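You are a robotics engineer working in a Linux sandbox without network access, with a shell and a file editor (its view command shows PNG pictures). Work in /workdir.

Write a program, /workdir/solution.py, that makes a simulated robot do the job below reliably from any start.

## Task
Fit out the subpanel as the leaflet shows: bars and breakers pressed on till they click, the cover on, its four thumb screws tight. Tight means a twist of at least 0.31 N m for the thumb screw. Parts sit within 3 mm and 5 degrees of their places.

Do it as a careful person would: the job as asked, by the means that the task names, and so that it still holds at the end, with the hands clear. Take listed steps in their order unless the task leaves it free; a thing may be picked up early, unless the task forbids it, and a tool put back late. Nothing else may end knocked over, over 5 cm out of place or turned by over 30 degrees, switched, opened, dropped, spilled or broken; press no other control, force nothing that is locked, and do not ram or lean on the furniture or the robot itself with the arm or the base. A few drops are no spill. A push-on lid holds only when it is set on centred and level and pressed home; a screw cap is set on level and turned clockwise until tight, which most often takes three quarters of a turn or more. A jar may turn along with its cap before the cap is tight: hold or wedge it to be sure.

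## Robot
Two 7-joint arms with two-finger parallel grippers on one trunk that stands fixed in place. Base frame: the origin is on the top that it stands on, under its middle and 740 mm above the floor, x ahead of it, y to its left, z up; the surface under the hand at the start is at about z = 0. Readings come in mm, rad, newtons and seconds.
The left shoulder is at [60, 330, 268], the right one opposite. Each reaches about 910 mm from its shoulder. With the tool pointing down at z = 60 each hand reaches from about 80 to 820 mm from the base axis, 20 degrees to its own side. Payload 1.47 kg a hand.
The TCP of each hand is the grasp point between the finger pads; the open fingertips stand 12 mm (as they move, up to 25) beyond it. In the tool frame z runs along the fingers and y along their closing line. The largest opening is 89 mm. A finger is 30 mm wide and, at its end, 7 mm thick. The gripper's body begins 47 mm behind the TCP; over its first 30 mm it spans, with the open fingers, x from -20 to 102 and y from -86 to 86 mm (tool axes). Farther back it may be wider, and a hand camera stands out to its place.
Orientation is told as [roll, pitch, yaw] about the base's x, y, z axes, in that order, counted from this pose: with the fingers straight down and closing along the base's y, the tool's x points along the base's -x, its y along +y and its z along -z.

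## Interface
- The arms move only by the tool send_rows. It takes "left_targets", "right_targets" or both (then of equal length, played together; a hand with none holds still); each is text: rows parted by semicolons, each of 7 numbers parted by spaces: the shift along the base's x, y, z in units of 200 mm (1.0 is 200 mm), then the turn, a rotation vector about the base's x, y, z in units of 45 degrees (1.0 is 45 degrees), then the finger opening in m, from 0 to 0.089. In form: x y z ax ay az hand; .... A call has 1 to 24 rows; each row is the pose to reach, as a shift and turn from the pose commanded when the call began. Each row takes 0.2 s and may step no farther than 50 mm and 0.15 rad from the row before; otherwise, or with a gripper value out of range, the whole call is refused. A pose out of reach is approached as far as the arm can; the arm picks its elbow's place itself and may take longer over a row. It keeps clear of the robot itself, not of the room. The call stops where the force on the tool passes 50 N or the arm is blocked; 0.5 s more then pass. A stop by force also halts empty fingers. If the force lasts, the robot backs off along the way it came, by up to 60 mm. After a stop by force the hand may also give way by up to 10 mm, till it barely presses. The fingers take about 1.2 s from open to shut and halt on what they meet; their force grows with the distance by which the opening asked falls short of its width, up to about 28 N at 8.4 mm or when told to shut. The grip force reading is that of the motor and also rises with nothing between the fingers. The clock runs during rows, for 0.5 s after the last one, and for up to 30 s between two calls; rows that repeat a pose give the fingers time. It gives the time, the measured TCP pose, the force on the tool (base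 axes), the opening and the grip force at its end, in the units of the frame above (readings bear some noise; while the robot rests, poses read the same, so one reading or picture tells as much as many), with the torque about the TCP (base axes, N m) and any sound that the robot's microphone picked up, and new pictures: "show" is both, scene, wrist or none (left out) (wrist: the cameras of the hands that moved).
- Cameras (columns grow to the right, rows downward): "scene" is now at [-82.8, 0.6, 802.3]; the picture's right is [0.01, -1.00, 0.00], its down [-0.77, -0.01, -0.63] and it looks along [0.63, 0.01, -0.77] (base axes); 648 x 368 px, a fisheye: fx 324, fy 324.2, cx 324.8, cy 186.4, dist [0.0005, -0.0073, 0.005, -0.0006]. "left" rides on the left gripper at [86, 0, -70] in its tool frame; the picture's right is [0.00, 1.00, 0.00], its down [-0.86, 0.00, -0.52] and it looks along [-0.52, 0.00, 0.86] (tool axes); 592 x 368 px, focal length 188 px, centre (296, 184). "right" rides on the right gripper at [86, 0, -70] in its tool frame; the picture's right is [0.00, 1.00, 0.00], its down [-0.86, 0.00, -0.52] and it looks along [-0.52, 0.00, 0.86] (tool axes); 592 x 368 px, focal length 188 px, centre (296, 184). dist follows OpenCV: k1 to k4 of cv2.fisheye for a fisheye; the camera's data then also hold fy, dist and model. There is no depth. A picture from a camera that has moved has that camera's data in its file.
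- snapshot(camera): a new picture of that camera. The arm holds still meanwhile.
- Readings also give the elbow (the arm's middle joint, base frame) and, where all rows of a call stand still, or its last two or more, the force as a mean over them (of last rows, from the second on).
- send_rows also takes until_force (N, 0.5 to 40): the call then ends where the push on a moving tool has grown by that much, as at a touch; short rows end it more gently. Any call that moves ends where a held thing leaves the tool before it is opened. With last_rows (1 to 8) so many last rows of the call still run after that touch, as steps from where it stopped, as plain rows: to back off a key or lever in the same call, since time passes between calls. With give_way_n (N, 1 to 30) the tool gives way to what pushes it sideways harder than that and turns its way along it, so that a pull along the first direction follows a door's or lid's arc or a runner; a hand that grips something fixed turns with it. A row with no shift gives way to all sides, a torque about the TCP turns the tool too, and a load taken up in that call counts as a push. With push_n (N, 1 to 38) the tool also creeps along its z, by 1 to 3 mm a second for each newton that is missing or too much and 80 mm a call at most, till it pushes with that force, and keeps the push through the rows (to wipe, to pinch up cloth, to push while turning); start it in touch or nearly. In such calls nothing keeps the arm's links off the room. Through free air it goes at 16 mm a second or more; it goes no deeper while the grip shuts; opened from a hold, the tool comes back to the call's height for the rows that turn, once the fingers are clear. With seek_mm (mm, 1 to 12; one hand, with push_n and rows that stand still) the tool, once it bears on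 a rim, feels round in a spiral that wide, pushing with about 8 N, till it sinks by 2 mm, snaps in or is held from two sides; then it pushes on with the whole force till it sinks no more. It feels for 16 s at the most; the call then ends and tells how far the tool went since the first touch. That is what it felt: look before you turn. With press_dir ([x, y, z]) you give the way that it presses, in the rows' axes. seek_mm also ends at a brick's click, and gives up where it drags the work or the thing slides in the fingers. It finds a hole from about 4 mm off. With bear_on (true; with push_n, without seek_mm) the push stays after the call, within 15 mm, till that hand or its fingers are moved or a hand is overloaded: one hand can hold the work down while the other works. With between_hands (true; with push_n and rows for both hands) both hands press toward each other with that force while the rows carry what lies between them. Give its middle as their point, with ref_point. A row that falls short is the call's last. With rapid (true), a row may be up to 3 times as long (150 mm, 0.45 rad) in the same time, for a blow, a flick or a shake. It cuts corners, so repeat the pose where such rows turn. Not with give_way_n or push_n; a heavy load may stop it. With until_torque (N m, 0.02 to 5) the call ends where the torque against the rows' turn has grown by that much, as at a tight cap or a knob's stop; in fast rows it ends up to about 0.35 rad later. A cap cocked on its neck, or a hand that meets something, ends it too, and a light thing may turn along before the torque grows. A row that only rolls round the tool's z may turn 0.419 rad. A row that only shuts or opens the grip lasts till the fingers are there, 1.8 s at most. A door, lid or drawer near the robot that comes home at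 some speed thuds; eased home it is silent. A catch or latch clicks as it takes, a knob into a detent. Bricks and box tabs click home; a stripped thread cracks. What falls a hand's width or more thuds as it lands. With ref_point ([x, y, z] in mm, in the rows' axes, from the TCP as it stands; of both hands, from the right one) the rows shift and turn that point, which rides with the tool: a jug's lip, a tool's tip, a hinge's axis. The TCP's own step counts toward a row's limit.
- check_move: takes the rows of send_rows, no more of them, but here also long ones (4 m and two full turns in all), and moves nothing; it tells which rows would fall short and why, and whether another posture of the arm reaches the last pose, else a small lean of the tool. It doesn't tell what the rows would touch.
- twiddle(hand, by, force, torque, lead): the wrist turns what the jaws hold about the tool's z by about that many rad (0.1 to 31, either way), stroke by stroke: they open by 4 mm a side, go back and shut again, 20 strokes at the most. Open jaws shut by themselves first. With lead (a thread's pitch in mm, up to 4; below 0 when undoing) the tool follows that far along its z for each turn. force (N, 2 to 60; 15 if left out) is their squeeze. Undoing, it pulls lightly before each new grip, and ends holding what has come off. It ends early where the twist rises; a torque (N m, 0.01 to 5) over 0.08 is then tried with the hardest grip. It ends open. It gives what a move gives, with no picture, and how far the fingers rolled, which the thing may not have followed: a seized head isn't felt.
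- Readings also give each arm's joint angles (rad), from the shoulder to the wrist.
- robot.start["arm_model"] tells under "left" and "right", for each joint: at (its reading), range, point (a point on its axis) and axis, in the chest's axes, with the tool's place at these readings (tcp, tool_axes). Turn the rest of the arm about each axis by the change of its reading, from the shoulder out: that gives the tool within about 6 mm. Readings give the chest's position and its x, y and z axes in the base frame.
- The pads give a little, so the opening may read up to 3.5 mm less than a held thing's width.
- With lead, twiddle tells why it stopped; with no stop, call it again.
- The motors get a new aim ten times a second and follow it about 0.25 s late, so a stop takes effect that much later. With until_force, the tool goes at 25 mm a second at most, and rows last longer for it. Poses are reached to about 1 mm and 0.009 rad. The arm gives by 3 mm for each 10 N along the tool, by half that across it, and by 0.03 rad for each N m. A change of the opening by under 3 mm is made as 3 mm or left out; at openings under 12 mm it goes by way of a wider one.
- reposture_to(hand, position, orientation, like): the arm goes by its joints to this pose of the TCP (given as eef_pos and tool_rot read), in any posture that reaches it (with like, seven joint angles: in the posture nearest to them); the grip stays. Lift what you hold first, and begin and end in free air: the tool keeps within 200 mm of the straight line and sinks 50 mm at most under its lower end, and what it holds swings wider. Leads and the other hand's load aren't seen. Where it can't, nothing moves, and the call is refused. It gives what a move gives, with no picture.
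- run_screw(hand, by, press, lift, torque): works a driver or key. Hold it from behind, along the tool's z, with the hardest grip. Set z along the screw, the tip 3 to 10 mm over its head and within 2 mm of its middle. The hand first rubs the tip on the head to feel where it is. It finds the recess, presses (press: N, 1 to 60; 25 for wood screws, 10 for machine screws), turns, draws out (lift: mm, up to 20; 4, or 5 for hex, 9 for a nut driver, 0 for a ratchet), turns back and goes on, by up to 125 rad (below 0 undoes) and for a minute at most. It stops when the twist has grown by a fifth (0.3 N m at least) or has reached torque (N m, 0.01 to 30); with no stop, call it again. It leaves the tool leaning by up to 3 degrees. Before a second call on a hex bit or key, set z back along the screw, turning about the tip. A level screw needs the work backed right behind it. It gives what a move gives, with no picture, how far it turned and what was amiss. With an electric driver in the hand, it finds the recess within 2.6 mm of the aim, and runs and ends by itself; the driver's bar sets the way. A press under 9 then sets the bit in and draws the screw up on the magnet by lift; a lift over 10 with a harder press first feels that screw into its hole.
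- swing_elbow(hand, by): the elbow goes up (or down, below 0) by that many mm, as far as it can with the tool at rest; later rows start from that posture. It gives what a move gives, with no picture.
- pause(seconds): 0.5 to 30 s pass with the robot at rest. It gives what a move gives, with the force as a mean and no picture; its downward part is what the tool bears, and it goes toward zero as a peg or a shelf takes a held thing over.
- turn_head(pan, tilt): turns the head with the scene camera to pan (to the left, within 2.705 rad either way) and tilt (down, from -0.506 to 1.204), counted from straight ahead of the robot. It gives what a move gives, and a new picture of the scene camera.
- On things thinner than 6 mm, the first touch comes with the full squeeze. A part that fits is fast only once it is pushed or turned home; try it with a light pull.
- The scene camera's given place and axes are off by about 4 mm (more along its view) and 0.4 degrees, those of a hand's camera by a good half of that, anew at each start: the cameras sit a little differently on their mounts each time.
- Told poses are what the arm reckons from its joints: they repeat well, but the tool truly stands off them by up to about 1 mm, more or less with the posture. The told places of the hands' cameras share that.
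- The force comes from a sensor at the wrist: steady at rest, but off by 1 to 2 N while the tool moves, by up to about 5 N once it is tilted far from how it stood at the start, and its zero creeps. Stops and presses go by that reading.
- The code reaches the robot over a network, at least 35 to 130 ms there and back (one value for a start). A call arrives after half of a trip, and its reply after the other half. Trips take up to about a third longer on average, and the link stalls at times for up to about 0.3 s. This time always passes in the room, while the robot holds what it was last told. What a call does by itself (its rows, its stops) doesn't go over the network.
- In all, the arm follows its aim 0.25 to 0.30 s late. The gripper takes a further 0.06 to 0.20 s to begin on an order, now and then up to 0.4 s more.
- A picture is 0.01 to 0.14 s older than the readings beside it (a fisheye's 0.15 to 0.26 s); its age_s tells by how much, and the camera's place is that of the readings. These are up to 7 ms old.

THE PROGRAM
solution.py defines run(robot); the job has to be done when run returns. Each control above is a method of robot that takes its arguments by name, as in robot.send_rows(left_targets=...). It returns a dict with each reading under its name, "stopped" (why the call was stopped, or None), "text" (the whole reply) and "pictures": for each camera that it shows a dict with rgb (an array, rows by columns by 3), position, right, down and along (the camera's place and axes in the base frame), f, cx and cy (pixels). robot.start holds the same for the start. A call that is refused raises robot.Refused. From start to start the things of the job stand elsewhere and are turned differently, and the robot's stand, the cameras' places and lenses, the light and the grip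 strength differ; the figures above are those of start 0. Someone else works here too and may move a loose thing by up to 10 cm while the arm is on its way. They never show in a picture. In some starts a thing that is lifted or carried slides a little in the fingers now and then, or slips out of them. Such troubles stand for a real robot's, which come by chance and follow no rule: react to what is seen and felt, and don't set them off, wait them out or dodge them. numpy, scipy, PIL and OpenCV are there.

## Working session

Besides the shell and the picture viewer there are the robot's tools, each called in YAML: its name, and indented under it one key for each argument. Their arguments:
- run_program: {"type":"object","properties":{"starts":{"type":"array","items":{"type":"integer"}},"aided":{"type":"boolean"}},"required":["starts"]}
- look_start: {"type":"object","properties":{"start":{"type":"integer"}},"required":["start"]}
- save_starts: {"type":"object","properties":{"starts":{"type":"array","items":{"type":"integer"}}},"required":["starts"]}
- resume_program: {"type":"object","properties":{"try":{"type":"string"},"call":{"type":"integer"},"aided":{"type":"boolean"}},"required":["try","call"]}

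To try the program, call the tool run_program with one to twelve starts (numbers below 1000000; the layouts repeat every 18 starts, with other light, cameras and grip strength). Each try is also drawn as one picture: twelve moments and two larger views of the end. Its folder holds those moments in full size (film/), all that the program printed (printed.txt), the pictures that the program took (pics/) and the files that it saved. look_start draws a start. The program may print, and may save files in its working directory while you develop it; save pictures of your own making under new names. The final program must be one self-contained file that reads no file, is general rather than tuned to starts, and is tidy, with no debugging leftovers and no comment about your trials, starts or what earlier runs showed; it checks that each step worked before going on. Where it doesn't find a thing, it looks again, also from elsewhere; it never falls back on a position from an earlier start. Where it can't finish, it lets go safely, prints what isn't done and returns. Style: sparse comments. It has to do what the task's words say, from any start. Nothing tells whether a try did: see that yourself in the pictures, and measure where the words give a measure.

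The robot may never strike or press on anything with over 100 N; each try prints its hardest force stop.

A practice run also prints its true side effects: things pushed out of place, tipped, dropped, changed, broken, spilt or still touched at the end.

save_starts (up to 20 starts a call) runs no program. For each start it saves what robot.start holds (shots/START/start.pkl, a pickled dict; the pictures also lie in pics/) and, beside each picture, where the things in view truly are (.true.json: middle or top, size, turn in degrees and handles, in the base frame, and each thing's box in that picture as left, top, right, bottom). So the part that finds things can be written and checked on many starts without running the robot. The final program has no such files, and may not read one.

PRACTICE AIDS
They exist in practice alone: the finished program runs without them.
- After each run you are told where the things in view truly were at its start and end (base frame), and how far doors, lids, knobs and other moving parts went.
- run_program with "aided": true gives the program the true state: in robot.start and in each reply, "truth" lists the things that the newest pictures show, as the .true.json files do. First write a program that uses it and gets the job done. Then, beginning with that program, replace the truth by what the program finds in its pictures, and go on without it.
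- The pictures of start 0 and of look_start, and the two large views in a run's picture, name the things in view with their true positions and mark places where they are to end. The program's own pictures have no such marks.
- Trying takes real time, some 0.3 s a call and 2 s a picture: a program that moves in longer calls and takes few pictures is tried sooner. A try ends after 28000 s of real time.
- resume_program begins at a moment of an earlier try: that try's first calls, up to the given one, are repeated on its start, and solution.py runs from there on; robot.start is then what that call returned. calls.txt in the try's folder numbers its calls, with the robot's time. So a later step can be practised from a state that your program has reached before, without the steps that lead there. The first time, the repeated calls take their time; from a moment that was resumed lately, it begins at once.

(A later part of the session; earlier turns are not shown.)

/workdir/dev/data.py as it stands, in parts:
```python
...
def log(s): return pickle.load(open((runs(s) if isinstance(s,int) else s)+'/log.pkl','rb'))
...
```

```bash
cd /workdir && cat src/f_hand.py src/g_plan.py
```

```text
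# ---------------------------------------------------------------- hands

UPPER_ARM, FOREARM, FOREARM_KINK, WRIST_OFFSET, TOOL_LENGTH = 297.7, 351.2, 12.75 * DEG, 76.0, 246.8
CLEAR = 104.0  # everything on the table stays under this height


class Trouble(Exception):
    """A step did not go as planned."""


class Slipped(Trouble):
    """A held thing has left the fingers."""


def lean_and_yaw(T):
    """The tool's lean from straight down, as a rotation vector, and its yaw."""
    lean = unit(np.cross(-Z, T[:3, 2])) * angle(-Z, T[:3, 2]) * DEG
    return lean, heading(-(frame(turn=-lean) @ T)[:3, 0])


@cache
def finger_points(width, opening):
    """The room that the fingers sweep between two openings, in the tool's frame."""
    tip = tip_reach(width)
    one = np.vstack([surface((-15, width / 2, tip - 9), (15, opening / 2 + 7.3, tip), 3.8),
                     surface((-15, width / 2, tip - 40), (15, opening / 2 + 13, tip - 9), 5)])
    return np.vstack([one, one * [1, -1, 1]])


@cache
def body_points(opening):
    tip, link, knuckle = tip_reach(opening), opening / 2 + 26, 54 + 0.38 * opening
    blocks = [((-12, -link, tip - 53), (12, link, tip - 42), 10), ((-10, -knuckle, -75), (10, knuckle, tip - 56), 12),
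              ((-23, -53, -90), (23, 53, -46), 12), ((-33, -54, -190), (33, 54, -90), 22),
              ((60, -17, -100), (103, 17, -64), 12), ((-56, -20, -119), (-33, 20, -82), 14),
              ((-50, -50, -300), (50, 50, -190), 34)]
    return np.vstack([surface(*block) for block in blocks])


class Hand:
    def __init__(self, robot, name, shared):
        self.robot, self.name, self.shared = robot, name, shared
        self.side = 1 if name == "left" else -1
        self.shoulder = np.array([60.0, 330.0 * self.side, 268.0])
        self.lens, self.gain = np.zeros(len(LENS_DOUBT)), np.ones(3)
        self.asked = 89.0
        self.heard = ""
        self.load, self.width = np.zeros((0, 3)), 0.0

    def call(self, control, **arguments):
        try:
            reply = getattr(self.robot, control)(**arguments)
        except self.robot.Refused as why:
            raise Trouble(f"{control} was refused: {why}")
        self.shared.update(reply)
        self.heard += "".join(line for line in reply["text"].splitlines() if line.startswith("heard"))
        return reply

    @property
    def pose(self):
        turn = Rotation.from_euler("xyz", self.shared[self.name + "_tool_rot"]).as_rotvec()
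        return frame(self.shared[self.name + "_eef_pos"], turn) @ spin(Y, 180)

    @property
    def at(self):
        return self.pose[:3, 3]

    @property
    def opening(self):
        return self.shared[self.name + "_opening"]

    @property
    def force(self):
        return np.array(self.shared[self.name + "_ft_force"], float)

    @property
    def clicked(self):
        return "snap" in self.heard or "click" in self.heard

    def posture(self, poses):
        """For tool poses, with the elbow up: the wrist's place, and its roll, bend and twist in degrees."""
        x, z = poses[..., :3, 0], poses[..., :3, 2]
        wrist = foot = poses[..., :3, 3] - TOOL_LENGTH * z
        for _ in range(6):
            way = wrist - self.shoulder
            far, out = np.linalg.norm(way, axis=-1), unit(way * [1, 1, 0])
            sag = np.arccos(np.clip((far ** 2 + FOREARM ** 2 - UPPER_ARM ** 2) / (2 * far * FOREARM), -1, 1))
            rise = (np.arcsin(way[..., 2] / far) - sag - FOREARM_KINK)[..., None]
            forearm = out * np.cos(rise) + Z * np.sin(rise)
            offset = unit(forearm - z * dot(forearm, z)[..., None])
            wrist = foot - WRIST_OFFSET * offset
        roll = np.arccos(dot(unit(np.cross(forearm, z)), np.cross(Z, out)).clip(-1, 1))
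        twist = np.arctan2(dot(np.cross(x, offset), z), dot(x, offset))
        return wrist, roll / DEG, np.arccos(dot(forearm, z).clip(-1, 1)) / DEG, self.side * twist / DEG

    def strain(self, poses):
        """Above 1 where the arm or the wrist would be near a limit, or the wrist near the leaflet's stand."""
        wrist, roll, bend, twist = self.posture(poses)
        far = np.linalg.norm(wrist - self.shoulder, axis=-1)
        low = (stand_height(wrist[..., 0] - 110) + 70) / np.maximum(wrist[..., 2], 1)
        return np.max([far / 628, 270 / far, roll / 105, abs(bend - 82) / 60, abs(twist) / 155, low], 0)

    def within_reach(self, T):
        inward = unit((self.shoulder - T[:3, 3]) * [1, 1, 0])
        poses = np.array([frame(k * inward) @ T for k in range(0, 200, 10)])
        return poses[self.strain(poses).clip(0.98).argmin()]

    def path(self, start, end, step=32.0, turn=0.13):
        """Poses from `start` to `end`, turning the way round that the wrist allows; a load's middle goes straight."""
        (lean0, yaw0), (lean1, yaw1) = lean_and_yaw(start), lean_and_yaw(end)
        pivot = self.load.mean(0) if len(self.load) else np.zeros(3)
        first, way = apply(start, pivot), apply(end, pivot) - apply(start, pivot)
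        now = self.shared[self.name + "_joint angles"][6] / DEG
        for yaw in wrap(yaw1 - yaw0) + np.array([0, -360, 360]):
            swing = abs(yaw) * DEG + 1.1 * norm(lean1 - lean0)
            n = int(max(1, np.ceil((norm(way) + swing * norm(pivot)) / step), np.ceil(swing / turn)))
            poses = np.array([frame(first + s * way, lean0 + s * (lean1 - lean0)) @ pointing_down((0, 0, 0), yaw0 + s * yaw) @ frame(-pivot)
                              for s in np.arange(n + 1) / n])
            twist = np.unwrap(self.posture(poses)[3], period=360)
            if abs(twist[-1] - twist[0] + now + wrap(twist[0] - now)) <= 180:
                return poses
        raise Trouble(f"the {self.name} wrist cannot turn that way")

    def rows(self, steps, opening=None, **options):
        """Sends (shift, rotation vector) pairs; tells why the call was stopped, if it was."""
        self.asked = self.asked if opening is None else float(np.clip(opening, 0, 89))
        text = ";".join(" ".join(f"{v:.6f}" for v in (*np.array(d) / 200, *np.array(w) / (45 * DEG), self.asked / 1000))
                        for d, w in steps)
        stopped = self.call("send_rows", **{self.name + "_targets": text}, **options)["stopped"]
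        if len(self.load) and ("left the tool" in (stopped or "") or self.opening < 0.5 * self.width):
            self.load = self.load[:0]
            raise Slipped("it slipped out of the fingers")
        return stopped

    def follow(self, path, opening=None):
        for first in range(0, len(path) - 1, 20):
            base = path[first]
            stopped = self.rows([(P[:3, 3] - base[:3, 3], rotvec(P @ inv(base))) for P in path[first + 1:first + 21]], opening)
            if stopped:
                raise Trouble(f"the {self.name} hand was stopped: {stopped}")

    def settle_at(self, T, within):
        for _ in range(4):
            way, turn = T[:3, 3] - self.at, rotvec(T @ inv(self.pose))
            if norm(way) < within and norm(turn) < (0.011 if within < 1 else 0.03):
                break
            if norm(way) > 3 or norm(turn) > 0.03:
                self.follow(self.path(self.pose, T, 20))
            else:
                self.rows([(0.6 * way, turn * (0.6 if norm(turn) > 0.008 else 0))])
        if norm(self.at - T[:3, 3]) > 4 or norm(rotvec(self.pose @ inv(T))) > 0.04:
            raise Trouble(f"the {self.name} hand does not get to {np.round(T[:3, 3])}")

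    def go(self, T, within=0.3, step=8.0):
        """A short straight move, with corrections till the hand is `within` mm."""
        self.follow(self.path(self.pose, T, step, 0.05))
        self.settle_at(T, within)

    def raised(self, T):
        """The pose, lifted till the gripper and its load are above everything."""
        points = np.vstack([finger_points(0, 40), body_points(60), self.load])
        return shift(z=max(0, CLEAR - apply(T, points)[:, 2].min())) @ T

    def rise(self, step=25.0):
        height = self.raised(self.pose)[2, 3] - self.at[2]
        if height > 3:
            self.follow(self.path(self.pose, shift(z=height) @ self.pose, step))

    def travel(self, T, opening=None, step=32.0):
        """Goes up, over everything and carefully down to a pose."""
        self.rise()
        above = self.raised(T)
        self.follow([self.pose] + [self.raised(P) for P in self.path(self.pose, above, step)[1:]], opening)
        self.settle_at(above, 3.0)
        if above[2, 3] - T[2, 3] > 3 and self.lower(T[2, 3], 5, 6):
            raise Trouble(f"the {self.name} hand met something on its way down")

    def unwind(self):
        """Takes the arm to its waiting place, with the elbow up and the wrist in the middle of its range."""
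        if self.at[2] < 320:
            self.slide((0, 0, 330 - self.at[2]), 40)
        self.call("reposture_to", hand=self.name, position=[450, 330 * self.side, 330], orientation=[0, 0, np.pi],
                  like=[0, -0.1, 0, 1.85, 0, 1.4, 0])

    def park(self):
        T = pointing_down((450, 500 * self.side, 260), 150 * self.side)
        if norm(self.at - T[:3, 3]) > 20:
            self.travel(T)

    def slide(self, way, step=25.0, opening=None, **options):
        """A straight shift from the commanded pose."""
        n = int(np.clip(np.ceil(norm(way) / step), 1, 24))
        return self.rows([(np.array(way, float) * (i + 1) / n, (0, 0, 0)) for i in range(n)], opening, **options)

    def lower(self, height, step=2.0, force=4.0):
        """Goes down gently till the TCP is at this height; tells whether it touched something first."""
        depth = max(self.at[2] - height, 0.1)
        legs = int(np.ceil(depth / (24 * step)))
        return any(self.slide((0, 0, -depth / legs), step, until_force=force) for _ in range(legs))

    def press(self, lowest, most=46.0):
        """Presses down in steps till a click is heard; the arm's sideways creep under load is steered against."""
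        out, rest = unit((self.at - self.shoulder) * [1, 1, 0]), self.force
        for _ in range(16):
            load = self.force - rest
            if self.clicked or self.force[2] > most - 1.5 or self.at[2] < lowest:
                break
            depth = min(5.0, 0.6 * (most - self.force[2]))
            if self.slide(-depth * (Z + 0.27 * out * (load[2] > 1)) + 0.2 * load * [1, 1, 0]):
                break

    def grip(self, opening):
        self.rows([((0, 0, 0), (0, 0, 0))], opening)

    def hold(self, shape, grasp):
        self.load, self.width = apply(inv(grasp), shape.points), self.opening

    def release(self, opening):
        self.load = self.load[:0]
        self.grip(opening)

    def look(self):
        picture = self.call("snapshot", camera=self.name)["pictures"][self.name]
        return View(picture, self.pose, self.opening, self.lens, self.gain)


# ---------------------------------------------------------------- planning grasps

MARGINS = (0.5, 1.5, 3.0, 5.0, 8.0)
CROWDING = np.array([np.inf, 30, 12, 4, 1, 0])
MOST_LEAN, MOST_SLOPE = 68, 28


class Relief:
    """The height of things, seen from above on a millimetre grid."""

    CORNER, SIZE = np.array([100, -1000]), np.array([800, 2000])

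    def __init__(self, things):
        self.height = np.zeros(self.SIZE, np.float32)
        self.height += stand_height(self.CORNER[0] + np.arange(self.SIZE[0]))[:, None]
        for shape, T in things:
            for (normals, offsets), hull in zip(shape.solids, shape.hulls):
                cells = self.cells(apply(T, hull))
                window = tuple(slice(c.min(), c.max() + 1) for c in cells)
                xy = np.moveaxis(np.mgrid[window], 0, -1) + self.CORNER
                normals = normals @ T[:3, :3].T
                up = np.where(abs(normals[:, 2]) < 1e-6, 1e-6, normals[:, 2])
                z = (offsets + normals @ T[:3, 3] - xy @ normals[:, :2].T) / up
                top, bottom = z[..., up > 0].min(-1), z[..., up < 0].max(-1)
                self.height[window] = np.maximum(self.height[window], np.where(top > bottom, top, 0))

    def cells(self, points):
        return tuple((points[..., k] - self.CORNER[k] + 0.5).astype(int).clip(0, self.SIZE[k] - 1) for k in (0, 1))

    @cached_property
    def layers(self):
        discs = [cv2.getStructuringElement(cv2.MORPH_ELLIPSE, (2 * int(margin) + 1,) * 2) for margin in MARGINS]
        return [cv2.dilate(self.height, disc) + margin / 2 for disc, margin in zip(discs, MARGINS)]

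    def margins_kept(self, poses, points):
        placed = points @ poses[:, :3, :3].transpose(0, 2, 1) + poses[:, None, :3, 3]
        cells = self.cells(placed)
        return sum((placed[..., 2] > layer[cells]).all(1).astype(int) for layer in self.layers)

    def crowding(self, poses, width, opening):
        """A cost for how near the gripper comes to things on its way straight down to these poses."""
        fingers = self.margins_kept(poses, finger_points(width, opening))
        return np.where(self.margins_kept(poses, body_points(opening)) >= 4, CROWDING[fingers], np.inf)

    def levels(self, point):
        """The heights of the main flat faces around a point."""
        row, column = self.cells(np.asarray(point))
        patch = self.height[max(row - 40, 0):row + 41, max(column - 40, 0):column + 41]
        heights, counts = np.unique(patch.round(1), return_counts=True)
        return [float(heights[k]) for k in np.argsort(-counts)[:3] if counts[k] > 150] or [0.0]

    def room(self, points):
        """How far the surface stays flat and low around each point."""
        flats = [(abs(self.height - level) < 1).astype(np.uint8) for level in (0, BOARD_TOP)]
        return sum(cv2.distanceTransform(flat, cv2.DIST_L2, 3)[self.cells(points)] for flat in flats)


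class Part:
    def __init__(self, kind, pose):
        self.kind, self.shape, self.pose = kind, SHAPES[kind], pose
        self.sure = kind in COLOURS and self.turns_needed == 0
        self.failed = []

    @property
    def middle(self):
        return self.shape.middle(self.pose)

    @property
    def turns_needed(self):
        """How many quarter turns in the fingers it takes to stand it upright."""
        tilt = angle(self.pose[:3, 2], Z)
        if tilt < 45:
            return 0
        return 1 if (abs(self.pose[2, 1]) > 0.7 if self.kind in BAR_PLACES else tilt < 135) else 2

    def is_at(self, goal):
        turned = self.kind in COLOURS and angle(self.pose[:3, 0], goal[:3, 0]) > 6
        way = self.pose[:3, 3] - goal[:3, 3]
        return norm(way[:2]) < 2.5 and abs(way[2]) < 4.5 and angle(self.pose[:3, 2], Z) < 10 and not turned

    def pinches(self):
        """Where it can be pinched: point, closing line, width and a cost, in its own frame."""
        if self.kind == "screw":
            level = heading(np.cross(self.pose[2, :3], Z))
            height, width = (3.5, 5) if self.turns_needed == 2 else (21.5, 25)
            return [((0, 0, height), spin(Z, level + a)[:3, 0], width, 0) for a in range(0, 180, 15)] + [((0, 0, 14.1), Z, 28, 10)]
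        if self.kind in BAR_PLACES:
            return [((0, y, 5.8), line, 12, abs(y) / 8) for y in (0, -17, 17, -34, 34) for line in (X, Z)]
        wide = round(2 * self.shape.hulls[2][:, 1].max())
        sides = [((x, 0, z), Y, wide, 6) for x, z in ((0, 50), (0, 26), (-24, 26), (24, 26))]
        return [((0, 0, 53), X, 44, 0), ((0, 0, 26), X, 73, 8)] + sides

    def grasps(self):
        """Sets of tool poses in its frame that differ in how deep and how far aside they take it: poses, costs, width."""
        aside, bite = np.array(list(itertools.product((0, -4, 4, -8, 8, -12, 12), (3, 4.5, 7)))).T
        for point, line, width, cost in self.pinches():
            if abs(90 - angle(self.pose[:3, :3] @ line, Z)) > MOST_SLOPE:
                continue
            offsets = np.array([shift(x, 0, z - tip_reach(width)) for x, z in zip(aside, bite)])
            for side, turn in itertools.product((1, -1), np.arange(0, 360, 7.5)):
                along = spin(line, turn)[:3, :3] @ (X if line[2] else Z)
                if angle(self.pose[:3, :3] @ along, -Z) < MOST_LEAN:
                    yield axes(point, side * line, along) @ offsets, cost + (aside / 4) ** 2 + abs(bite - 4.5) / 2, width

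    def rests(self, turns):
        """Its resting attitudes that are this many quarter turns from upright."""
        if self.kind == "screw":
            return [[], [spin(Y, 90)], [spin(Y, 180)]][turns]
        about_x, about_y = ([spin(axis, a) for a in (90, -90)] for axis in (X, Y))
        return ([[np.eye(4)], about_x, about_y] if self.kind in BAR_PLACES else [[np.eye(4)], about_x + about_y, []])[turns]


class Move(NamedTuple):
    cost: float
    hand: Hand
    grasp: np.ndarray
    width: float
    opening: float
    target: np.ndarray
    release: float


def effort(hand, poses, lift, leaning=1.0):
    """A cost for leaning the tool and stretching the arm, at these poses and `lift` above them."""
    lean, slope = np.arccos(-poses[..., 2, 2].clip(-1, 1)) / DEG, np.arcsin(abs(poses[..., 2, 1]).clip(0, 1)) / DEG
    cost = np.where((lean < MOST_LEAN) & (slope < MOST_SLOPE), leaning * ((lean / 15) ** 2 + ramp(lean, 2, 6)) + (slope / 8) ** 2, np.inf)
    some = np.isfinite(cost)
    strain = np.maximum(hand.strain(poses[some]), hand.strain(shift(z=lift) @ poses[some]))
    cost[some] += np.where(strain > 1, np.inf, 40 * (strain - 0.85).clip(0))
    return cost


def roomiest(relief, poses, width, openings):
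    """For each pose, the cost of the better opening, and that opening."""
    costs = np.array([relief.crowding(poses, width, width + more) + extra for more, extra in openings])
    return costs.min(0), width + np.array(openings)[costs.argmin(0), 0]


def plan_move(hand, part, targets, extras, here, there, limit):
    """The cheapest grasp, under `limit`, with which this hand takes a part to one of the target poses."""
    sets = list(part.grasps())
    if not sets or not len(targets):
        return None
    lifts = [CLEAR - apply(T, part.shape.points)[:, 2].min() for T in (part.pose, targets[0])]
    central = np.array([poses[1] for poses, _, _ in sets])
    picking = effort(hand, part.pose @ central, lifts[0])
    for T in part.failed:
        picking += 20 * np.exp(-((part.pose @ central - T)[:, :3, :3] ** 2).sum((1, 2)) / 0.4)
    putting = effort(hand, targets @ central[:, None], lifts[1], 2.5 if part.kind == "screw" else 1.2) + extras
    bounds = picking + putting.min(1) + [costs.min() for _, costs, _ in sets]
    own, best = Relief([(part.shape, part.pose)]), None
    for k in np.argsort(bounds):
        if bounds[k] >= limit:
            break
        grasps, costs, width = sets[k]
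        picks = part.pose @ grasps
        crowding, openings = roomiest(here, picks, width, ((12, 0), (6, 6)))
        clear = own.margins_kept(picks, np.vstack([finger_points(width + 12, width + 12), body_points(width)])) >= 2
        clear &= [not part.shape.holds(apply(grasp, finger_points(width + 2, width + 6)), 0.5).any() for grasp in grasps]
        costs = np.where(clear, picking[k] + costs + crowding, np.inf)
        for t in np.argsort(putting[k])[:10]:
            some = np.flatnonzero(costs + putting[k, t] < limit)
            if len(some):
                crowding, releases = roomiest(there, targets[t] @ grasps[some], width, ((10, 0), (5, 2)))
                totals = costs[some] + putting[k, t] + crowding
                g = totals.argmin()
                if totals[g] < limit:
                    limit = totals[g]
                    best = Move(limit, hand, grasps[some[g]], width, openings[some[g]], targets[t], releases[g])
    return best


def pushes(hand, part, relief):
    """Ways to slide a hemmed-in part over the table with shut fingertips: first tool pose and travel, shortest first."""
    points = apply(part.pose, part.shape.points)
    low, high = points.min(0), points.max(0)
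    core = np.mgrid[tuple(slice(a, b, 3) for a, b in zip(low, high))].reshape(3, -1).T
    core = core[part.shape.holds(apply(inv(part.pose), core), -1.5)]
    for length, turn in itertools.product((30, 50, 80, 120), (0, 180, 90, 270, 45, 135, 225, 315)):
        way = spin(Z, heading(part.pose[:3, 1]) + turn)[:3, 0]
        slides = np.arange(0, length + 6, 5)[:, None] * way
        blocked = (relief.height[relief.cells(core + slides[:, None])] > core[:, 2] + 1).any()
        if blocked or part.middle[0] + length * way[0] > max(680, part.middle[0] + 5):
            continue
        choices = []
        for (yaw, half, asides), height in itertools.product(((0, 15, (0, -3, 3, -5, 5)), (90, 13, (0, -6, 6, -11, 11))), (0.3, 0.5)):
            behind = part.middle + (dot(points - part.middle, way).min() - half - 5) * way
            behind[2] = low[2] + height * min(high[2] - low[2], 26)
            for aside, flip, lean in itertools.product(asides, (0, 180), (0, -22, 22)):
                T = frame(behind + aside * np.cross(Z, way)) @ spin(way, lean) @ pointing_down(tip_reach(0) * Z, heading(way) + yaw + flip)
                poses = np.array([frame(slide) @ T for slide in slides[::2]])
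                choices.append(((relief.crowding(poses, 0, 0) + effort(hand, poses, CLEAR)).max() + abs(aside) + 8 * height, T))
        cost, T = min(choices, key=lambda choice: choice[0])
        if cost < np.inf:
            yield T, length * way
```

```bash
cd /workdir && cat src/h_job.py
```

```text
# ---------------------------------------------------------------- the job

class Entry(NamedTuple):
    """Heights above a part's place: where to look, where to start feeling, and where it may be let go."""
    look: float
    feel: float
    free: float


BREAKER_ENTRY, BAR_ENTRY, SCREW_ENTRY, TABLE_ENTRY = Entry(70, 48, 10), Entry(32, 9, 3.8), Entry(19, 10, 2.2), Entry(30, 8, 4)
NUDGES = [(0, 0), (0, 0), (0, 0.9), (0, -0.9), (0.9, 0), (-0.9, 0), (0, 1.8), (0, -1.8)]
COUNTS = {"green": 1, "red": 3, "blue": 3, "white": 2, "screw": 4, "copper": 1, "silver": 1}
TWIST = 0.42


class Job:
    def __init__(self, robot):
        shared = dict(robot.start)
        self.left, self.right = self.hands = [Hand(robot, name, shared) for name in ("left", "right")]
        self.hand = self.left
        self.box = self.board = self.cover = None
        self.loose, self.fitted = [], []

    def known(self, but=None):
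        things = [(BOX, self.box), (BOARD, self.board), (COVER, self.cover)]
        things += [(part.shape, part.pose) for part in self.fitted + self.loose if part is not but]
        return [(shape, T) for shape, T in things if T is not None]

    def use(self, hand):
        for other in self.hands:
            if other is not hand:
                other.park()
        self.hand = hand
        return hand

    def upright_at(self, point, yaws):
        """The hand and the upright pose that are best for work at a point; the hand in use is preferred."""
        choices = [(hand, pointing_down(point, yaw)) for hand in self.hands for yaw in yaws]

        def cost(choice):
            hand, T = choice
            strain = max(hand.strain(T), hand.strain(hand.raised(T)))
            return max(strain, 0.92) + 0.04 * (hand is not self.hand) + 0.003 * norm(rotvec(T @ inv(hand.pose)))
        return min(choices, key=cost)

    def view_from(self, hand, T):
        self.use(hand).travel(hand.within_reach(T), 89)
        return hand.look()

    # ------------------------------------------------------------ finding

    def prepare(self):
        self.right.unwind()
        self.left.unwind()
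        for y in (60, -140, 260):
            overview = self.view_from(self.left, pointing_down((520, y, 330), 180))
            self.box = find_box(overview)
            if self.box is not None:
                break
        else:
            raise Trouble("the box was not found")
        self.calibrate(self.right)
        self.calibrate(self.left)
        views = [overview]
        for y in (330, 200, 460):
            views.append(self.view_from(self.left, pointing_down((500, self.box[1, 3] + y, 300), 180)))
            self.board = find_board(views, self.known())
            if self.board is not None:
                self.survey()
                return
        raise Trouble("the board with the parts was not found")

    def calibrate(self, hand):
        """Finds a hand camera's errors from several pictures of the empty box."""
        views = []
        for yaw, x, y, z, lean in ((180, -30, 0, 200, 0), (180, 10, 0, 150, 20), (90, 0, 40, 200, 0), (90, 0, 0, 130, 0), (0, 30, 0, 200, 0)):
            T = frame(self.box[:3, 3]) @ pointing_down((x, y * hand.side, z), yaw * hand.side) @ spin(Y, -lean)
            views.append(self.view_from(hand, T))
        found = fit(BOX_MARKS, self.box, views, "xyc", (10, 8, 6, 4, 3), lens=hand.lens)
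        found = fit(BOX, found.pose, views, "xyc", (3, 2, 1.5, 1.5), lens=hand.lens)
        if found.match < 0.5:
            raise Trouble(f"the {hand.name} camera does not make out the box")
        self.box = found.pose
        balance(views[0], self.box)

    def survey(self):
        """Looks the board over and lists the loose parts anew."""
        places = ((-60, 0, 200, 180), (80, 130, 190, 180), (80, -110, 190, 180), (110, -60, 190, 90))
        views = [self.view_from(self.left, frame(self.board[:3, 3]) @ pointing_down(place[:3], place[3])) for place in places]
        self.loose = [part for part in self.loose if self.in_box(part.middle)]
        levels = Relief(self.known()).levels
        for kind, count in COUNTS.items():
            if kind == "screw":
                board = find_board(views[:3], [thing for thing in self.known() if thing[0] is not BOARD])
                self.board = self.board if board is None else board
            count -= sum(part.kind == kind for part in self.fitted + self.loose)
            if count > 0:
                self.loose += [Part(kind, T) for T in find_parts(kind, count, views, self.known(), levels)]
        return views

    def in_box(self, point, margin=0.0):
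        return bool((abs(apply(inv(self.box), point)[:2]) < BOX_HALF + margin).all())

    def close_views(self, point, known):
        """Two pictures of a point, from sides on which nothing hides it."""
        hand, _ = self.upright_at(point + 60 * Z, [180])
        rim = point + np.array([(0, 0, 0), (10, 0, 0), (-10, 0, 0), (0, 10, 0), (0, -10, 0)])
        poses, costs = {}, {}
        for yaw in range(0, 360, 30):
            T = hand.within_reach(pointing_down((*point[:2], max(point[2] + 75, 130)), yaw))
            eye = apply(T, (86, 0, -70))
            hidden = sum(shape.hides(apply(inv(P), eye), apply(inv(P), rim), -0.5).sum() for shape, P in nearby(known, point))
            poses[yaw] = T
            costs[yaw] = hidden + norm((T[:3, 3] - point)[:2]) / 40 + 50 * (hand.strain(T) > 1) + 0.1 * norm(rotvec(T @ inv(hand.pose)))
        pairs = [(a, b) for a in poses for b in poses if abs(wrap(a - b)) in (90, 120)]
        return [self.view_from(hand, poses[yaw]) for yaw in min(pairs, key=lambda pair: 1.1 * costs[pair[0]] + costs[pair[1]])]

    def inspect(self, kind, point, guess=None):
        """Looks closely for a part at or near a point; one that shows only at a distance is looked at again."""
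        known = self.known()
        levels = Relief(known).levels
        for _ in range(2):
            views = self.close_views(point, known)
            found = find_parts(kind, 1, views, known, levels, guess, self.in_box(point, 30) and self.cover is None)
            if not found:
                return None
            guess = found[0]
            part = Part(kind, guess)
            if norm((part.middle - point)[:2]) < 35:
                break
            point = part.middle
        part.sure = True
        self.loose.append(part)
        return part

    def hunt(self, kind):
        """Searches for a part: over the board, then over the box and the rest of the table."""
        views = self.survey()
        for part in [part for part in self.loose if part.kind == kind]:
            self.loose.remove(part)
            found = self.inspect(kind, part.middle, part.pose)
            if found:
                return found
        tried = []
        for x, y in [(None, None), (-30, 80), (-30, -80), (-30, 560), (-130, 330), (130, 80), (-130, 80), (-30, -330), (-30, -520)]:
            if x is not None:
                hand, T = self.upright_at(self.box[:3, 3] + (x, y, 210), [180])
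                views = [self.view_from(hand, T)]
            marks = [seed for view in views for seed in seeds(kind, view, self.known(), x is not None)]
            fresh = 0
            for _, point, _ in sorted(marks, key=lambda seed: -seed[0]):
                if fresh < (4 if x is None else 2) and all(norm((point - other)[:2]) > 45 for other in tried):
                    fresh += 1
                    tried.append(point)
                    found = self.inspect(kind, point)
                    if found:
                        return found
        return None

    def locate(self, kind, goal, part):
        """A loose part of this kind whose pose is known well, if possible the one last handled."""
        if part not in self.loose:
            parts = [part for part in self.loose if part.kind == kind]
            part = min(parts, key=lambda p: norm(p.middle - goal[:3, 3]) + 300 * p.turns_needed, default=None)
        if part and part.sure:
            return part
        found = None
        if part:
            self.loose.remove(part)
            found = self.inspect(kind, part.middle, part.pose)
            if found and norm(found.middle - part.middle) < 8:
                found.failed = part.failed
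        return found or self.hunt(kind)

    # ------------------------------------------------------------ moving parts

    def free_holes(self):
        holes = [self.box @ shift(x, y, SCREW_REST) for x, y in SCREW_HOLES]
        return [T for T in holes if not any(part.is_at(T) for part in self.fitted + self.loose)]

    def resting_places(self, part, turns, relief, hand):
        """Poses on open ground near the board where a part may be set down for this hand, with their costs."""
        grid = self.board[:3, 3] + [(x, y, 0) for x in range(-100, 141, 20) for y in range(-100, 241, 20)]
        room = relief.room(grid) - (25 if part.kind == "screw" else 52)
        strain = hand.strain(np.array([pointing_down(point + 140 * Z, 180) for point in grid]))
        costs = np.where((room > 0) & (strain < 0.98), 0.1 * (60 - room).clip(0) + np.linalg.norm(grid - part.middle, axis=1) / 100, np.inf)
        targets, extras = [], []
        for _ in range(5):
            point, cost = grid[costs.argmin()], costs.min()
            costs[np.linalg.norm(grid - point, axis=1) < 70] = np.inf
            for rest, yaw in itertools.product(part.rests(turns) if cost < np.inf else [], range(0, 360, 15)):
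                T = resting(part.shape, spin(Z, yaw) @ rest)
                targets.append(frame((point - part.shape.middle(T)) * [1, 1, 0] + relief.levels(point)[0] * Z) @ T)
                extras.append(cost)
        if turns == 1 and targets:
            nexts = np.array([[axes(part.shape.middle(T) + 8 * Z, side * np.cross(T[:3, 2], Z), -Z - 1.6 * T[:3, 2]) @ shift(z=-22)
                               for T in targets] for side in (1, -1)])
            costs = [effort(hand, poses, 90) + 50 * (relief.margins_kept(poses, body_points(40)) < 4) for poses in nexts]
            extras += np.min(costs, 0).clip(0, 60) - 15
        return targets, extras

    def plan(self, part, goal):
        """A move straight to the goal or, failing that, to where the part can be taken better."""
        others = self.known(but=part)
        here = Relief(others)
        there = Relief([thing for thing in others if thing[0] is BOX]) if part.kind in COLOURS else here
        yaws = range(0, 360, 15) if part.kind == "screw" else (0, 180) if part.kind in BAR_PLACES else (0,)
        finisher = min(self.hands, key=lambda hand: norm(hand.shoulder - goal[:3, 3]))
        options = [(0, [goal @ spin(Z, yaw) for yaw in yaws], 0, there)]
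        if part.kind == "screw" and not (part.turns_needed == 0 and self.in_box(part.middle)):
            holes = [T for T in self.free_holes() if finisher.strain(T @ pointing_down((0, 0, 100), 180)) < 1]
            options.append((8, [T @ spin(Z, yaw) for T in holes for yaw in yaws], 0, here))
        picker = min(self.hands, key=lambda hand: norm(hand.shoulder - part.middle))
        for turns in range(part.turns_needed + 1):
            taker = finisher if turns == part.turns_needed == 0 and not part.failed else picker
            options.append((60 + 30 * turns + 80 * (turns == part.turns_needed), *self.resting_places(part, turns, here, taker), here))
        best = None
        for (cost, targets, extras, relief), hand in itertools.product(options, self.hands):
            extras = np.add(extras, cost + 4 * (hand is not self.hand))
            best = plan_move(hand, part, np.array(targets), extras, here, relief, best.cost if best else np.inf) or best
        return best

    def push_free(self, part, goal):
        """Slides a part that the fingers cannot get round to where they can."""
        hand, start = min(self.hands, key=lambda hand: norm(hand.shoulder - part.middle)), part.pose
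        for T, way in itertools.islice(pushes(hand, part, Relief(self.known(but=part))), 8):
            part.pose = frame(way) @ start
            if self.plan(part, goal):
                part.sure = False
                self.use(hand).travel(shift(z=40) @ T, 0)
                hand.settle_at(shift(z=40) @ T, 0.5)
                if hand.lower(T[2, 3]):
                    raise Trouble("the fingers met something")
                hand.slide(way + 5 * unit(way), 2.5, until_force=8)
                hand.slide(-3 * unit(way))
                hand.rise()
                return
        part.pose = start
        raise Trouble("there is no room to grasp it")

    def pick(self, part, move):
        """Takes a part up and tells the tool's pose on it."""
        hand = self.use(move.hand)
        hand.travel(shift(z=45) @ part.pose @ move.grasp, move.opening)
        views, others = [hand.look()], nearby(self.known(but=part), part.middle)
        dofs = "xy" if part.kind == "screw" else "xyc"
        seen = best_fit(part.shape, [part.pose], views, 4, dofs, (3, 2, 1.5, 1.5), others)
        if seen.match < 0.35 or norm(part.shape.middle(seen.pose) - part.middle) > 4.5:
            raise Trouble("it is not where it was")
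        part.pose = seen.pose
        T = part.pose @ move.grasp
        part.failed.append(T)
        hand.go(shift(z=hand.at[2] - T[2, 3]) @ T)
        if hand.lower(T[2, 3]) and hand.at[2] > T[2, 3] + 2:
            raise Trouble("the fingers met something")
        hand.grip(0)
        if abs(hand.opening - move.width) > 2.5:
            raise Trouble(f"the fingers closed to {hand.opening} mm, not {move.width}")
        grasp = inv(part.pose) @ T @ frame((inv(T) @ hand.pose)[:3, 3] * [1, 0, 1])
        hand.hold(part.shape, grasp)
        hand.rise()
        part.failed.pop()
        return grasp

    def sighted(self, part, target, view):
        """A place in the box, corrected by what the picture shows."""
        if part.kind == "screw":
            seen = fit(COVER_HOLE, target, [view], "xy", (4, 3, 2, 1.5), [(part.shape, part.pose)])
            better = seen.pose
        else:
            others = [(other.shape, other.pose) for other in self.fitted + [part]]
            seen = fit(BOX, self.box, [view], "xyc", (3, 2, 1.5, 1.5), others)
            better = seen.pose @ inv(self.box) @ target
        return better if seen.match > 0.45 and norm((better - target)[:3, 3]) < 3 else target

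    def put(self, part, move, grasp):
        """Sets a held part down at the move's target, feeling for the way in."""
        hand, target, in_box = move.hand, move.target, self.in_box(move.target[:3, 3])
        entry = SCREW_ENTRY if part.kind == "screw" else BAR_ENTRY if part.kind in BAR_PLACES else BREAKER_ENTRY
        entry = entry if in_box else TABLE_ENTRY
        hand.heard = ""
        hand.travel(shift(z=entry.look) @ target @ grasp)
        for nudge in NUDGES if in_box else NUDGES[:2]:
            view = hand.look()
            grasp = in_hand(part.shape, grasp, view)
            hand.hold(part.shape, grasp)
            part.pose = hand.pose @ inv(grasp)
            T = shift(*nudge) @ (self.sighted(part, target, view) if in_box else target) @ grasp
            if norm(rotvec(T @ inv(hand.pose))) > 0.05 or norm((T[:3, 3] - hand.at)[:2]) > 2.5:
                hand.go(shift(z=entry.look) @ T, 1.0)
            hand.go(shift(z=entry.feel) @ T)
            hand.lower(T[2, 3] - 2, 2.2 if entry is BREAKER_ENTRY else 1.0)
            if hand.at[2] - T[2, 3] < entry.free:
                hand.release(move.release)
                part.pose, part.sure, part.failed = target, in_box, []
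                return
            hand.slide((0, 0, entry.look - (hand.at[2] - T[2, 3])), 10)
        raise Trouble("it does not go into its place")

    def carry(self, part, move):
        part.sure, grasp = False, move.grasp
        try:
            grasp = self.pick(part, move)
            origin = move.hand.pose
            try:
                self.put(part, move, grasp)
            except Slipped:
                raise
            except Trouble:
                move.hand.travel(origin)
                part.pose = origin @ inv(grasp)
                raise
        except Slipped:
            part.pose = move.hand.pose @ inv(grasp)
            below = Relief(self.known(but=part)).levels(part.middle)[0]
            part.pose = shift(z=below - apply(part.pose, part.shape.points)[:, 2].min()) @ part.pose
            raise

    def let_go(self):
        """Sets down what a hand holds, opens it a little and lifts it clear."""
        hand = self.hand
        if len(hand.load):
            hand.lower(hand.at[2] - apply(hand.pose, hand.load)[:, 2].min(), 2.5)
        if hand.asked < 3 < hand.opening:
            hand.release(hand.opening + 6)
        hand.rise()

    # ------------------------------------------------------------ fastening

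    def press_home(self, part):
        """Presses a bar or a breaker, beside its toggle, with shut fingertips till it clicks."""
        spot, turn = ((0, 0, BAR_TOP), 90) if part.kind in BAR_PLACES else ((-14, 0, BREAKER_TOP), 0)
        clicked, yaw = self.hand.clicked, heading(self.box[:3, 0]) + turn
        self.hand.rise()
        hand, T = self.upright_at(apply(part.pose, spot) + tip_reach(0) * Z, (yaw, yaw + 180))
        self.use(hand).travel(shift(z=16) @ T, 0)
        hand.heard = ""
        hand.settle_at(shift(z=16) @ T, 0.9)
        if not hand.lower(T[2, 3] - 4, 1.2) or hand.at[2] > T[2, 3] + 5:
            raise Trouble("it does not sit in its place")
        if not clicked:
            hand.press(T[2, 3] - 5)
        hand.slide((0, 0, 30))
        if not (clicked or hand.clicked):
            raise Trouble("it did not click")

    def tighten(self, part):
        """Turns a screw that stands in its hole down till it is tight, and checks that its knob has come down."""
        self.hand.rise()
        hand, T = self.upright_at(apply(part.pose, (0, 0, 16.5 + tip_reach(25))), range(0, 360, 30))
        self.use(hand).travel(shift(z=30) @ T, 37)
        seen = fit(part.shape, part.pose, [hand.look()], "xy", (3, 2, 1.5, 1.5))
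        if seen.match > 0.45 and norm((seen.pose - part.pose)[:3, 3]) < 2.5:
            T = frame((seen.pose - part.pose)[:3, 3]) @ T
        hand.go(shift(z=16) @ T)
        if hand.lower(T[2, 3]) and hand.at[2] > T[2, 3] + 2:
            raise Trouble("the fingers met something")
        for _ in range(4):
            stopped = hand.call("twiddle", hand=hand.name, by=31, force=15, torque=TWIST, lead=1.0)["stopped"] or ""
            if "torque asked for" in stopped:
                break
        hand.slide((0, 0, 30), opening=40)
        seen = fit(part.shape, shift(z=-2) @ seen.pose, [hand.look()], "z", (4, 3, 2, 1.5, 1.5))
        if "torque asked for" not in stopped or (seen.match > 0.45 and seen.pose[2, 3] > SCREW_REST - 1.2):
            raise Trouble("it does not turn down tight")

    def install(self, kind, place):
        """Brings a part of this kind to a place in the box and fastens it there."""
        goal, part = self.box @ place, None
        for _ in range(16):
            try:
                part = self.locate(kind, goal, part)
                if part is None:
                    break
                if not part.is_at(goal):
                    move = self.plan(part, goal)
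                    self.carry(part, move) if move else self.push_free(part, goal)
                if part.is_at(goal):
                    part.pose, part.sure = goal, False
                    self.tighten(part) if kind == "screw" else self.press_home(part)
                    self.loose.remove(part)
                    self.fitted.append(part)
                    return
            except Trouble as why:
                print(f"{kind}: {why}; trying again")
                if part:
                    part.sure = False
                self.let_go()
        raise Trouble("it could not be fitted" if part else "it was not found")

    # ------------------------------------------------------------ the cover

    def locate_cover(self, guess):
        """The cover's pose, from a search and then from two pictures right above it."""
        known = [thing for thing in self.known() if thing[0] is BOX]
        places = [self.box[:3, 3] + (x, y, 0) for x, y in ((0, -370), (0, -200), (0, -520), (0, 0))]
        for place in places if guess is None else [guess[:3, 3]] + places:
            views = [self.view_from(self.right, pointing_down((place[0] - 20, place[1], 300), 180))]
            on_box = self.in_box(place, 60)
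            cover = find_cover(views, [] if on_box else known, 65 if on_box else 20, [] if guess is None else [guess])
            if cover is not None:
                views.append(self.view_from(self.right, pointing_down(cover[:3, 3] + (0, 20, 190), -90)))
                seen = fit(COVER, cover, views, "xyzabc", (6, 4, 3, 2, 1.5))
                if seen.match > 0.45:
                    return seen.pose
        return None

    def cover_in_hand(self, grasp, view):
        seen = fit(COVER, inv(grasp), [view.from_tool()], "xyzabc", (14, 12, 10, 8, 6, 4, 3, 2, 1.5))
        if seen.match < 0.4:
            raise Trouble("it does not show in the hand")
        self.right.hold(COVER, inv(seen.pose))
        return inv(seen.pose)

    def pick_cover(self, cover, seat):
        """Takes the cover where a handle bends down, so that it cannot swing about the handle."""
        hand = self.right
        grasps = np.array([pointing_down((a * HANDLE[0], b * 38, COVER_THICK + 2 + tip_reach(10)), -90 * b) for a in (1, -1) for b in (1, -1)])
        grasp = grasps[(effort(hand, cover @ grasps, 100) + effort(hand, seat @ grasps, 60)).argmin()]
        hand.travel(shift(z=50) @ cover @ grasp, 36)
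        seen = fit(COVER, cover, [hand.look()], "xyc", (5, 4, 3, 2, 1.5))
        if seen.match < 0.45:
            raise Trouble("it is not where it was")
        T = seen.pose @ grasp
        hand.go(shift(z=45) @ T)
        if hand.lower(T[2, 3]) and hand.at[2] > T[2, 3] + 3:
            raise Trouble("the fingers met something")
        hand.grip(0)
        if not 6 < hand.opening < 14:
            raise Trouble("the handle is not between the fingers")
        hand.hold(COVER, grasp)
        hand.rise(8)
        return self.cover_in_hand(grasp, hand.look())

    def put_cover(self, grasp, seat):
        """Levels the held cover over the breakers and lowers it round them."""
        hand = self.right
        hand.travel(shift(z=50) @ seat @ grasp, step=20)
        for nudge in NUDGES:
            for height in (32, 20):
                view = hand.look()
                grasp = self.cover_in_hand(grasp, view)
                breakers = [fit(part.shape, part.pose, [view], "xy", (3, 2, 1.5, 1.5), self.known(but=part) + [(COVER, hand.pose @ inv(grasp))])
                            for part in self.fitted if part.kind in COLOURS and view.shows(part.middle)]
                T = shift(*nudge) @ seat @ grasp
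                hand.go(shift(z=height) @ T)
            hand.lower(T[2, 3] - 3, 1.0)
            if hand.at[2] - T[2, 3] < 4:
                hand.release(30)
                return
            hand.slide((0, 0, 32 - (hand.at[2] - T[2, 3])), 5)
        raise Trouble("it does not go round the breakers")

    def install_cover(self):
        cover = None
        for _ in range(8):
            try:
                cover = self.locate_cover(cover)
                if cover is None:
                    break
                seat = min((self.box @ shift(z=BOX_TOP) @ spin(Z, yaw) for yaw in (0, 180)), key=lambda T: angle(T[:3, 0], cover[:3, 0]))
                if abs(apply(cover, COVER.points) - apply(seat, COVER.points)).max() < 3:
                    self.cover = seat
                    return
                self.put_cover(self.pick_cover(cover, seat), seat)
                cover = seat
            except Trouble as why:
                print(f"cover: {why}; trying again")
                self.let_go()
        raise Trouble("it could not be put on" if cover is not None else "it was not found")


def run(robot):
    job = Job(robot)
    steps = [("finding the box and the parts", job.prepare)]
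    steps += [(f"{metal} bar", partial(job.install, metal, shift(*at, BAR_SEAT))) for metal, at in BAR_PLACES.items()]
    steps += [(f"{colour} breaker in slot {int(slot)}", partial(job.install, colour, shift(0, (slot - 5.5) * SLOT_PITCH, BREAKER_SEAT)))
              for colour, slot in BREAKER_STEPS]
    steps += [("cover", job.install_cover)]
    steps += [(f"thumb screw {n}", partial(job.install, "screw", shift(*at, SCREW_REST))) for n, at in enumerate(SCREW_HOLES, 1)]
    try:
        while steps:
            steps[0][1]()
            print("done:", steps.pop(0)[0])
    except Trouble as why:
        print(f"{steps[0][0]}: {why}")
        print("not done:", ", ".join(name for name, _ in steps))
    with suppress(Trouble):
        job.let_go()
        job.hand.park()
```

```bash
cd /workdir && cat dev/t5.py | head -60; cat dev/mont.py; cat dev/data.py; cat dev/util.py; ls runs/011_start6 runs/011_start6/pics | head -40; python3 - <<'E'
import pickle
g=pickle.load(open('runs/011_start6/log.pkl','rb'))
for t in g[5]['truth'][:6]: print(t)
E
```

```text
def run(robot):
    try: run2(robot)
    finally: _dump()
def calibrate(h, box):
    vs = []
    for yaw, x, y, z, lean in ((180,-30,0,200,0),(180,10,0,150,20),(90,0,40,200,0),(90,0,0,130,0),(0,30,0,200,0)):
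        h.travel(h.within_reach(frame(box[:3,3]) @ pointing_down((x, y*h.side, z), yaw*h.side) @ spin(Y, -lean))); vs.append(h.look())
    for shape, reaches in ((BOX_MARKS, (10, 8, 6, 4, 3)), (BOX, (3, 2, 1.5, 1.5))):
        box, m, _ = fit(shape, box, vs, 'xyc', reaches, lens=h.lens)
    balance(vs[0], box); print(h.name, box[:3, 3], m); return box
def in_hand(v, shape, grasp, dofs='xzb', hold=(.05, 2, 1), reaches=(5,4,3,2,1.5,1.5)):
    f = fit(shape, inv(grasp), [v.from_tool()], dofs, reaches, hold=hold)
    print('  in hand', (f.pose - inv(grasp))[:3, 3], rotvec(f.pose @ grasp) / DEG, '%.2f' % f.match); return inv(f.pose)
def pick(h, kind, T, rel, op, known):
    h.travel(shift(z=45) @ T @ rel, op); v = h.look()
    f = best_fit(SHAPES[kind], [T], [v], 8, 'xyc' if kind != 'screw' else 'xy', others=known); print(kind, 'refit', (f.pose - T)[:3, 3], '%.2f' % f.match); T = f.pose
    h.go(shift(z=20) @ T @ rel, within=.4); h.lower((T @ rel)[2, 3]); h.grip(0); say(h, 'shut')
    g = inv(T) @ h.pose; h.load = apply(inv(g), SHAPES[kind].points); return g
def run2(robot):
    sh = dict(robot.start); L, R = Hand(robot, 'left', sh), Hand(robot, 'right', sh)
    for h in (R, L): h.unwind()
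    R.park(); L.travel(pointing_down((520, 60, 330), 180)); over = L.look(); box = find_box(over); lb = calibrate(L, box)
    known = [(BOX, lb)]; board = find_board([over], known); by = board[1, 3]; vs = []
    for p, yaw in (((590, by - 110, 190), 180), ((590, by + 130, 190), 180), ((450, by, 200), 180)):
        L.travel(pointing_down(p, yaw)); vs.append(L.look())
    P = {}
    for k, n in (('green',1),('red',3),('blue',3),('white',2),('screw',4),('copper',1),('silver',1)):
        if k == 'screw': known = known + [(BOARD, find_board(vs, known))]
        P[k] = find_parts(k, n, vs, known, lambda p: [0, 18]); known = known + [(SHAPES[k], T) for T in P[k]]
    base = [(BOX, lb)]; fitted = []
    if box[1, 3] > -100:
        for k in ('copper', 'silver'):
            T = P[k][0]; T = T if T[0, 0] > 0 else T @ spin(Z, 180)
            g = pick(L, k, T, pointing_down((0, 0, 2.6 + 25.2), 90), 24, base)
            goal = lb @ shift(*BAR_PLACES[k], BAR_SEAT); L.travel(shift(z=32) @ goal @ g); v = L.look(); g = in_hand(v, SHAPES[k], g)
            f = fit(BOX, lb, [v], 'xy', (3, 2, 1.5, 1.5), fitted + [(SHAPES[k], L.pose @ inv(g))]); print('  box', (f.pose - lb)[:3, 3], f.match)
            goal = f.pose @ shift(*BAR_PLACES[k], BAR_SEAT); L.heard = ''
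            L.go(shift(z=9) @ goal @ g, within=.3); L.lower((goal @ g)[2, 3] - 2, 1); say(L, 'touch'); print('  left', L.at - (goal @ g)[:3, 3], repr(sh['stopped']))
            L.grip(17); L.load = L.load[:0]; L.slide((0, 0, 22)); L.grip(0); L.lower(41.2 + 24.4 - 3, 1); say(L, 'touch')
            print(L.press(60), L.heard); say(L, 'pressed'); L.rise(); L.look(); fitted.append((SHAPES[k], goal))
        for k, n in (('white', 7), ('red', 5), ('blue', 6), ('green', 1.5)):
            g = pick(L, k, P[k][0], pointing_down((0, 0, 72.5), 90), 56, base)
            seat = shift(0, (n - 5.5) * SLOT_PITCH, 14.2); L.travel(shift(z=70) @ lb @ seat @ g); v = L.look(); g = in_hand(v, SHAPES[k], g)
            f = fit(BOX, lb, [v], 'xy', (3, 2, 1.5, 1.5), fitted + [(SHAPES[k], L.pose @ inv(g))]); print('  box', (f.pose - lb)[:3, 3], f.match)
            goal = f.pose @ seat; L.heard = ''
            L.go(shift(z=48) @ goal @ g, within=.3); L.lower((goal @ g)[2, 3] - 1); say(L, 'touch'); print('  left', L.at - (goal @ g)[:3, 3])
            L.grip(54); L.load = L.load[:0]
            L.travel(goal @ pointing_down((-14, 0, BREAKER_TOP + 24.4 + 14), 180), 0); v = L.look()
            f = fit(SHAPES[k], goal, [v], 'xyc', (3, 2, 1.5, 1.5), base + fitted); print('  sits', (f.pose - goal)[:3, 3], f.match)
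            L.lower(69.8 + 24.4 - 2, 1); say(L, 'touch'); print(L.press(90), L.heard); say(L, 'pressed'); L.rise(); fitted.append((SHAPES[k], goal))
        L.travel(frame(lb[:3, 3]) @ pointing_down((-40, 0, 160), 180), 89); L.look()
        return
    L.park(); rb = calibrate(R, box); vs = []
    for p, yaw in (((480, -400, 300), -180), ((500, -520, 260), -120)):
        R.travel(pointing_down(p, yaw)); vs.append(R.look())
    c = find_cover(vs, [(BOX, rb)]); c = c if c[0, 0] > 0 else c @ spin(Z, 180)
    rel = pointing_down((-HANDLE[0], 38, COVER_THICK + 2 + 25.2), -90)
    R.travel(shift(z=60) @ c @ rel, 36); R.go(c @ rel, within=.5); R.grip(0); say(R, 'shut'); g = inv(c) @ R.pose
    R.load = apply(inv(g), COVER.points) + [0, 0, 10]; R.rise(8)
import sys,pickle,cv2,numpy as np
# usage: mont.py run idxs scale cols
L=pickle.load(open(sys.argv[1]+'/log.pkl','rb'))
idx=eval(sys.argv[2]) if sys.argv[2]!='all' else range(len(L))
sc=float(sys.argv[3]); cols=int(sys.argv[4])
ims=[]
for i in idx:
    im=cv2.resize(L[i]['rgb'][:368,:592,::-1],None,fx=sc,fy=sc,interpolation=cv2.INTER_CUBIC)
    cv2.putText(im,f"{i} {L[i].get('tag','')}",(5,im.shape[0]-8),0,0.6,(0,255,255),2); ims.append(im)
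while len(ims)%cols: ims.append(ims[0]*0)
cv2.imwrite('v/m.png',np.vstack([np.hstack(ims[i:i+cols]) for i in range(0,len(ims),cols)]))
import sys; sys.path.insert(0,'/workdir/dev')
from util import *
def runs(s): return f'/workdir/runs/00{8 if s in (0,1,2,3,4,5,6,8) else 9}_start{s}'
BOXY={0:-120,1:-120,2:-120,3:-20,4:-20,5:-120,6:-120,7:-70,8:-120,9:-20,10:-120,11:-20,12:-20,13:80,14:-70,15:-120,16:-120,17:-70}
def log(s): return pickle.load(open((runs(s) if isinstance(s,int) else s)+'/log.pkl','rb'))
def views(g,L,own=False):
    lens={'left':np.zeros(10),'right':np.zeros(10)}
    gain={'left':np.ones(3),'right':np.ones(3)}
    return [g['View'](l,l['tool'],l['opening'],l['lens'] if own else lens[l['cam']],l['gain'] if own else gain[l['cam']]) for l in L]
import pickle,sys,glob,os
import numpy as np,cv2
np.set_printoptions(precision=2,suppress=True,linewidth=170)
def load_src(g,*names):
    for f in sorted(glob.glob('/workdir/src/*.py')):
        if not names or os.path.basename(f)[0] in names: exec(compile(open(f).read(),f,'exec'),g)
def draw(g,view,items,sc=3,crop=None,gamma=.7,pad=25):
    im=cv2.resize(view.rgb[...,::-1],None,fx=sc,fy=sc,interpolation=cv2.INTER_CUBIC);im=(255*(im/255.)**gamma).astype(np.uint8)
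    allp=[]
    for k,(sh,T) in enumerate(items):
        idx=sh.seen(g['apply'](g['inv'](T),view.eye));P=g['apply'](T,sh.rows[idx,:3]);uv=view.project(P);ok=view.shows(P)
        for p,o in zip(uv,ok):
            if o: cv2.circle(im,tuple(int(v) for v in ((p+.5)*sc-.5)*8),int(7 if sc<4 else 11),[(0,255,255),(255,0,255),(255,255,0),(0,255,0)][k%4],-1,cv2.LINE_AA,3)
        allp.append(uv)
    if crop:
        c=view.project(items[0][1][:3,3]) if len(crop)==2 else crop[2:]
        w,h=crop[:2];x=int(np.clip(c[0]-w/2,0,592-w));y=int(np.clip(c[1]-h/2,0,368-h))
        im=im[int(y*sc):int(y*sc)+int(h*sc),int(x*sc):int(x*sc)+int(w*sc)]
    return im
def sheet(ims,cols,name='/workdir/v/m.png'):
    ims=list(ims)
    while len(ims)%cols: ims.append(ims[0]*0)
    cv2.imwrite(name,np.vstack([np.hstack(ims[i:i+cols]) for i in range(0,len(ims),cols)]))
runs/011_start6:
calls.txt
film
film.png
log.pkl
pics
printed.txt
solution.py

runs/011_start6/pics:
000_left.json
000_left.png
000_right.json
000_right.png
000_scene.json
000_scene.png
007_left.json
007_left.png
010_left.json
010_left.png
012_left.json
012_left.png
015_left.json
015_left.png
017_left.json
017_left.png
020_left.json
020_left.png
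024_left.json
024_left.png
026_left.json
026_left.png
029_left.json
029_left.png
033_right.json
033_right.png
035_right.json
035_right.png
038_right.json
038_right.png
{'name': 'dead front cover', 'centre': [442.0, -540.0, 33.0], 'size': [330.0, 200.0, 40.0], 'yaw': 93.0, 'tilt': 5, 'foot_top_z': [-2.0, 69.0], 'handles': [[504.0, -538.0, 45.0], [380.0, -544.0, 49.0]]}
{'name': 'double breaker', 'centre': [371.0, 288.0, 51.0], 'size': [50.0, 74.0, 65.0], 'yaw': 99.0, 'tilt': 0, 'foot_top_z': [18.0, 83.0]}
{'name': 'plug-on breaker', 'centre': [517.0, 113.0, 51.0], 'size': [25.0, 74.0, 65.0], 'yaw': 99.0, 'tilt': 0, 'foot_top_z': [18.0, 83.0]}
{'name': 'plug-on breaker', 'centre': [482.0, 326.0, 51.0], 'size': [25.0, 74.0, 65.0], 'yaw': 99.0, 'tilt': 0, 'foot_top_z': [18.0, 83.0]}
{'name': 'plug-on breaker', 'centre': [404.0, 95.0, 51.0], 'size': [25.0, 74.0, 65.0], 'yaw': 99.0, 'tilt': 0, 'foot_top_z': [18.0, 83.0]}
{'name': 'plug-on breaker', 'centre': [508.0, 167.0, 51.0], 'size': [25.0, 74.0, 65.0], 'yaw': 99.0, 'tilt': 0, 'foot_top_z': [18.0, 83.0]}
```

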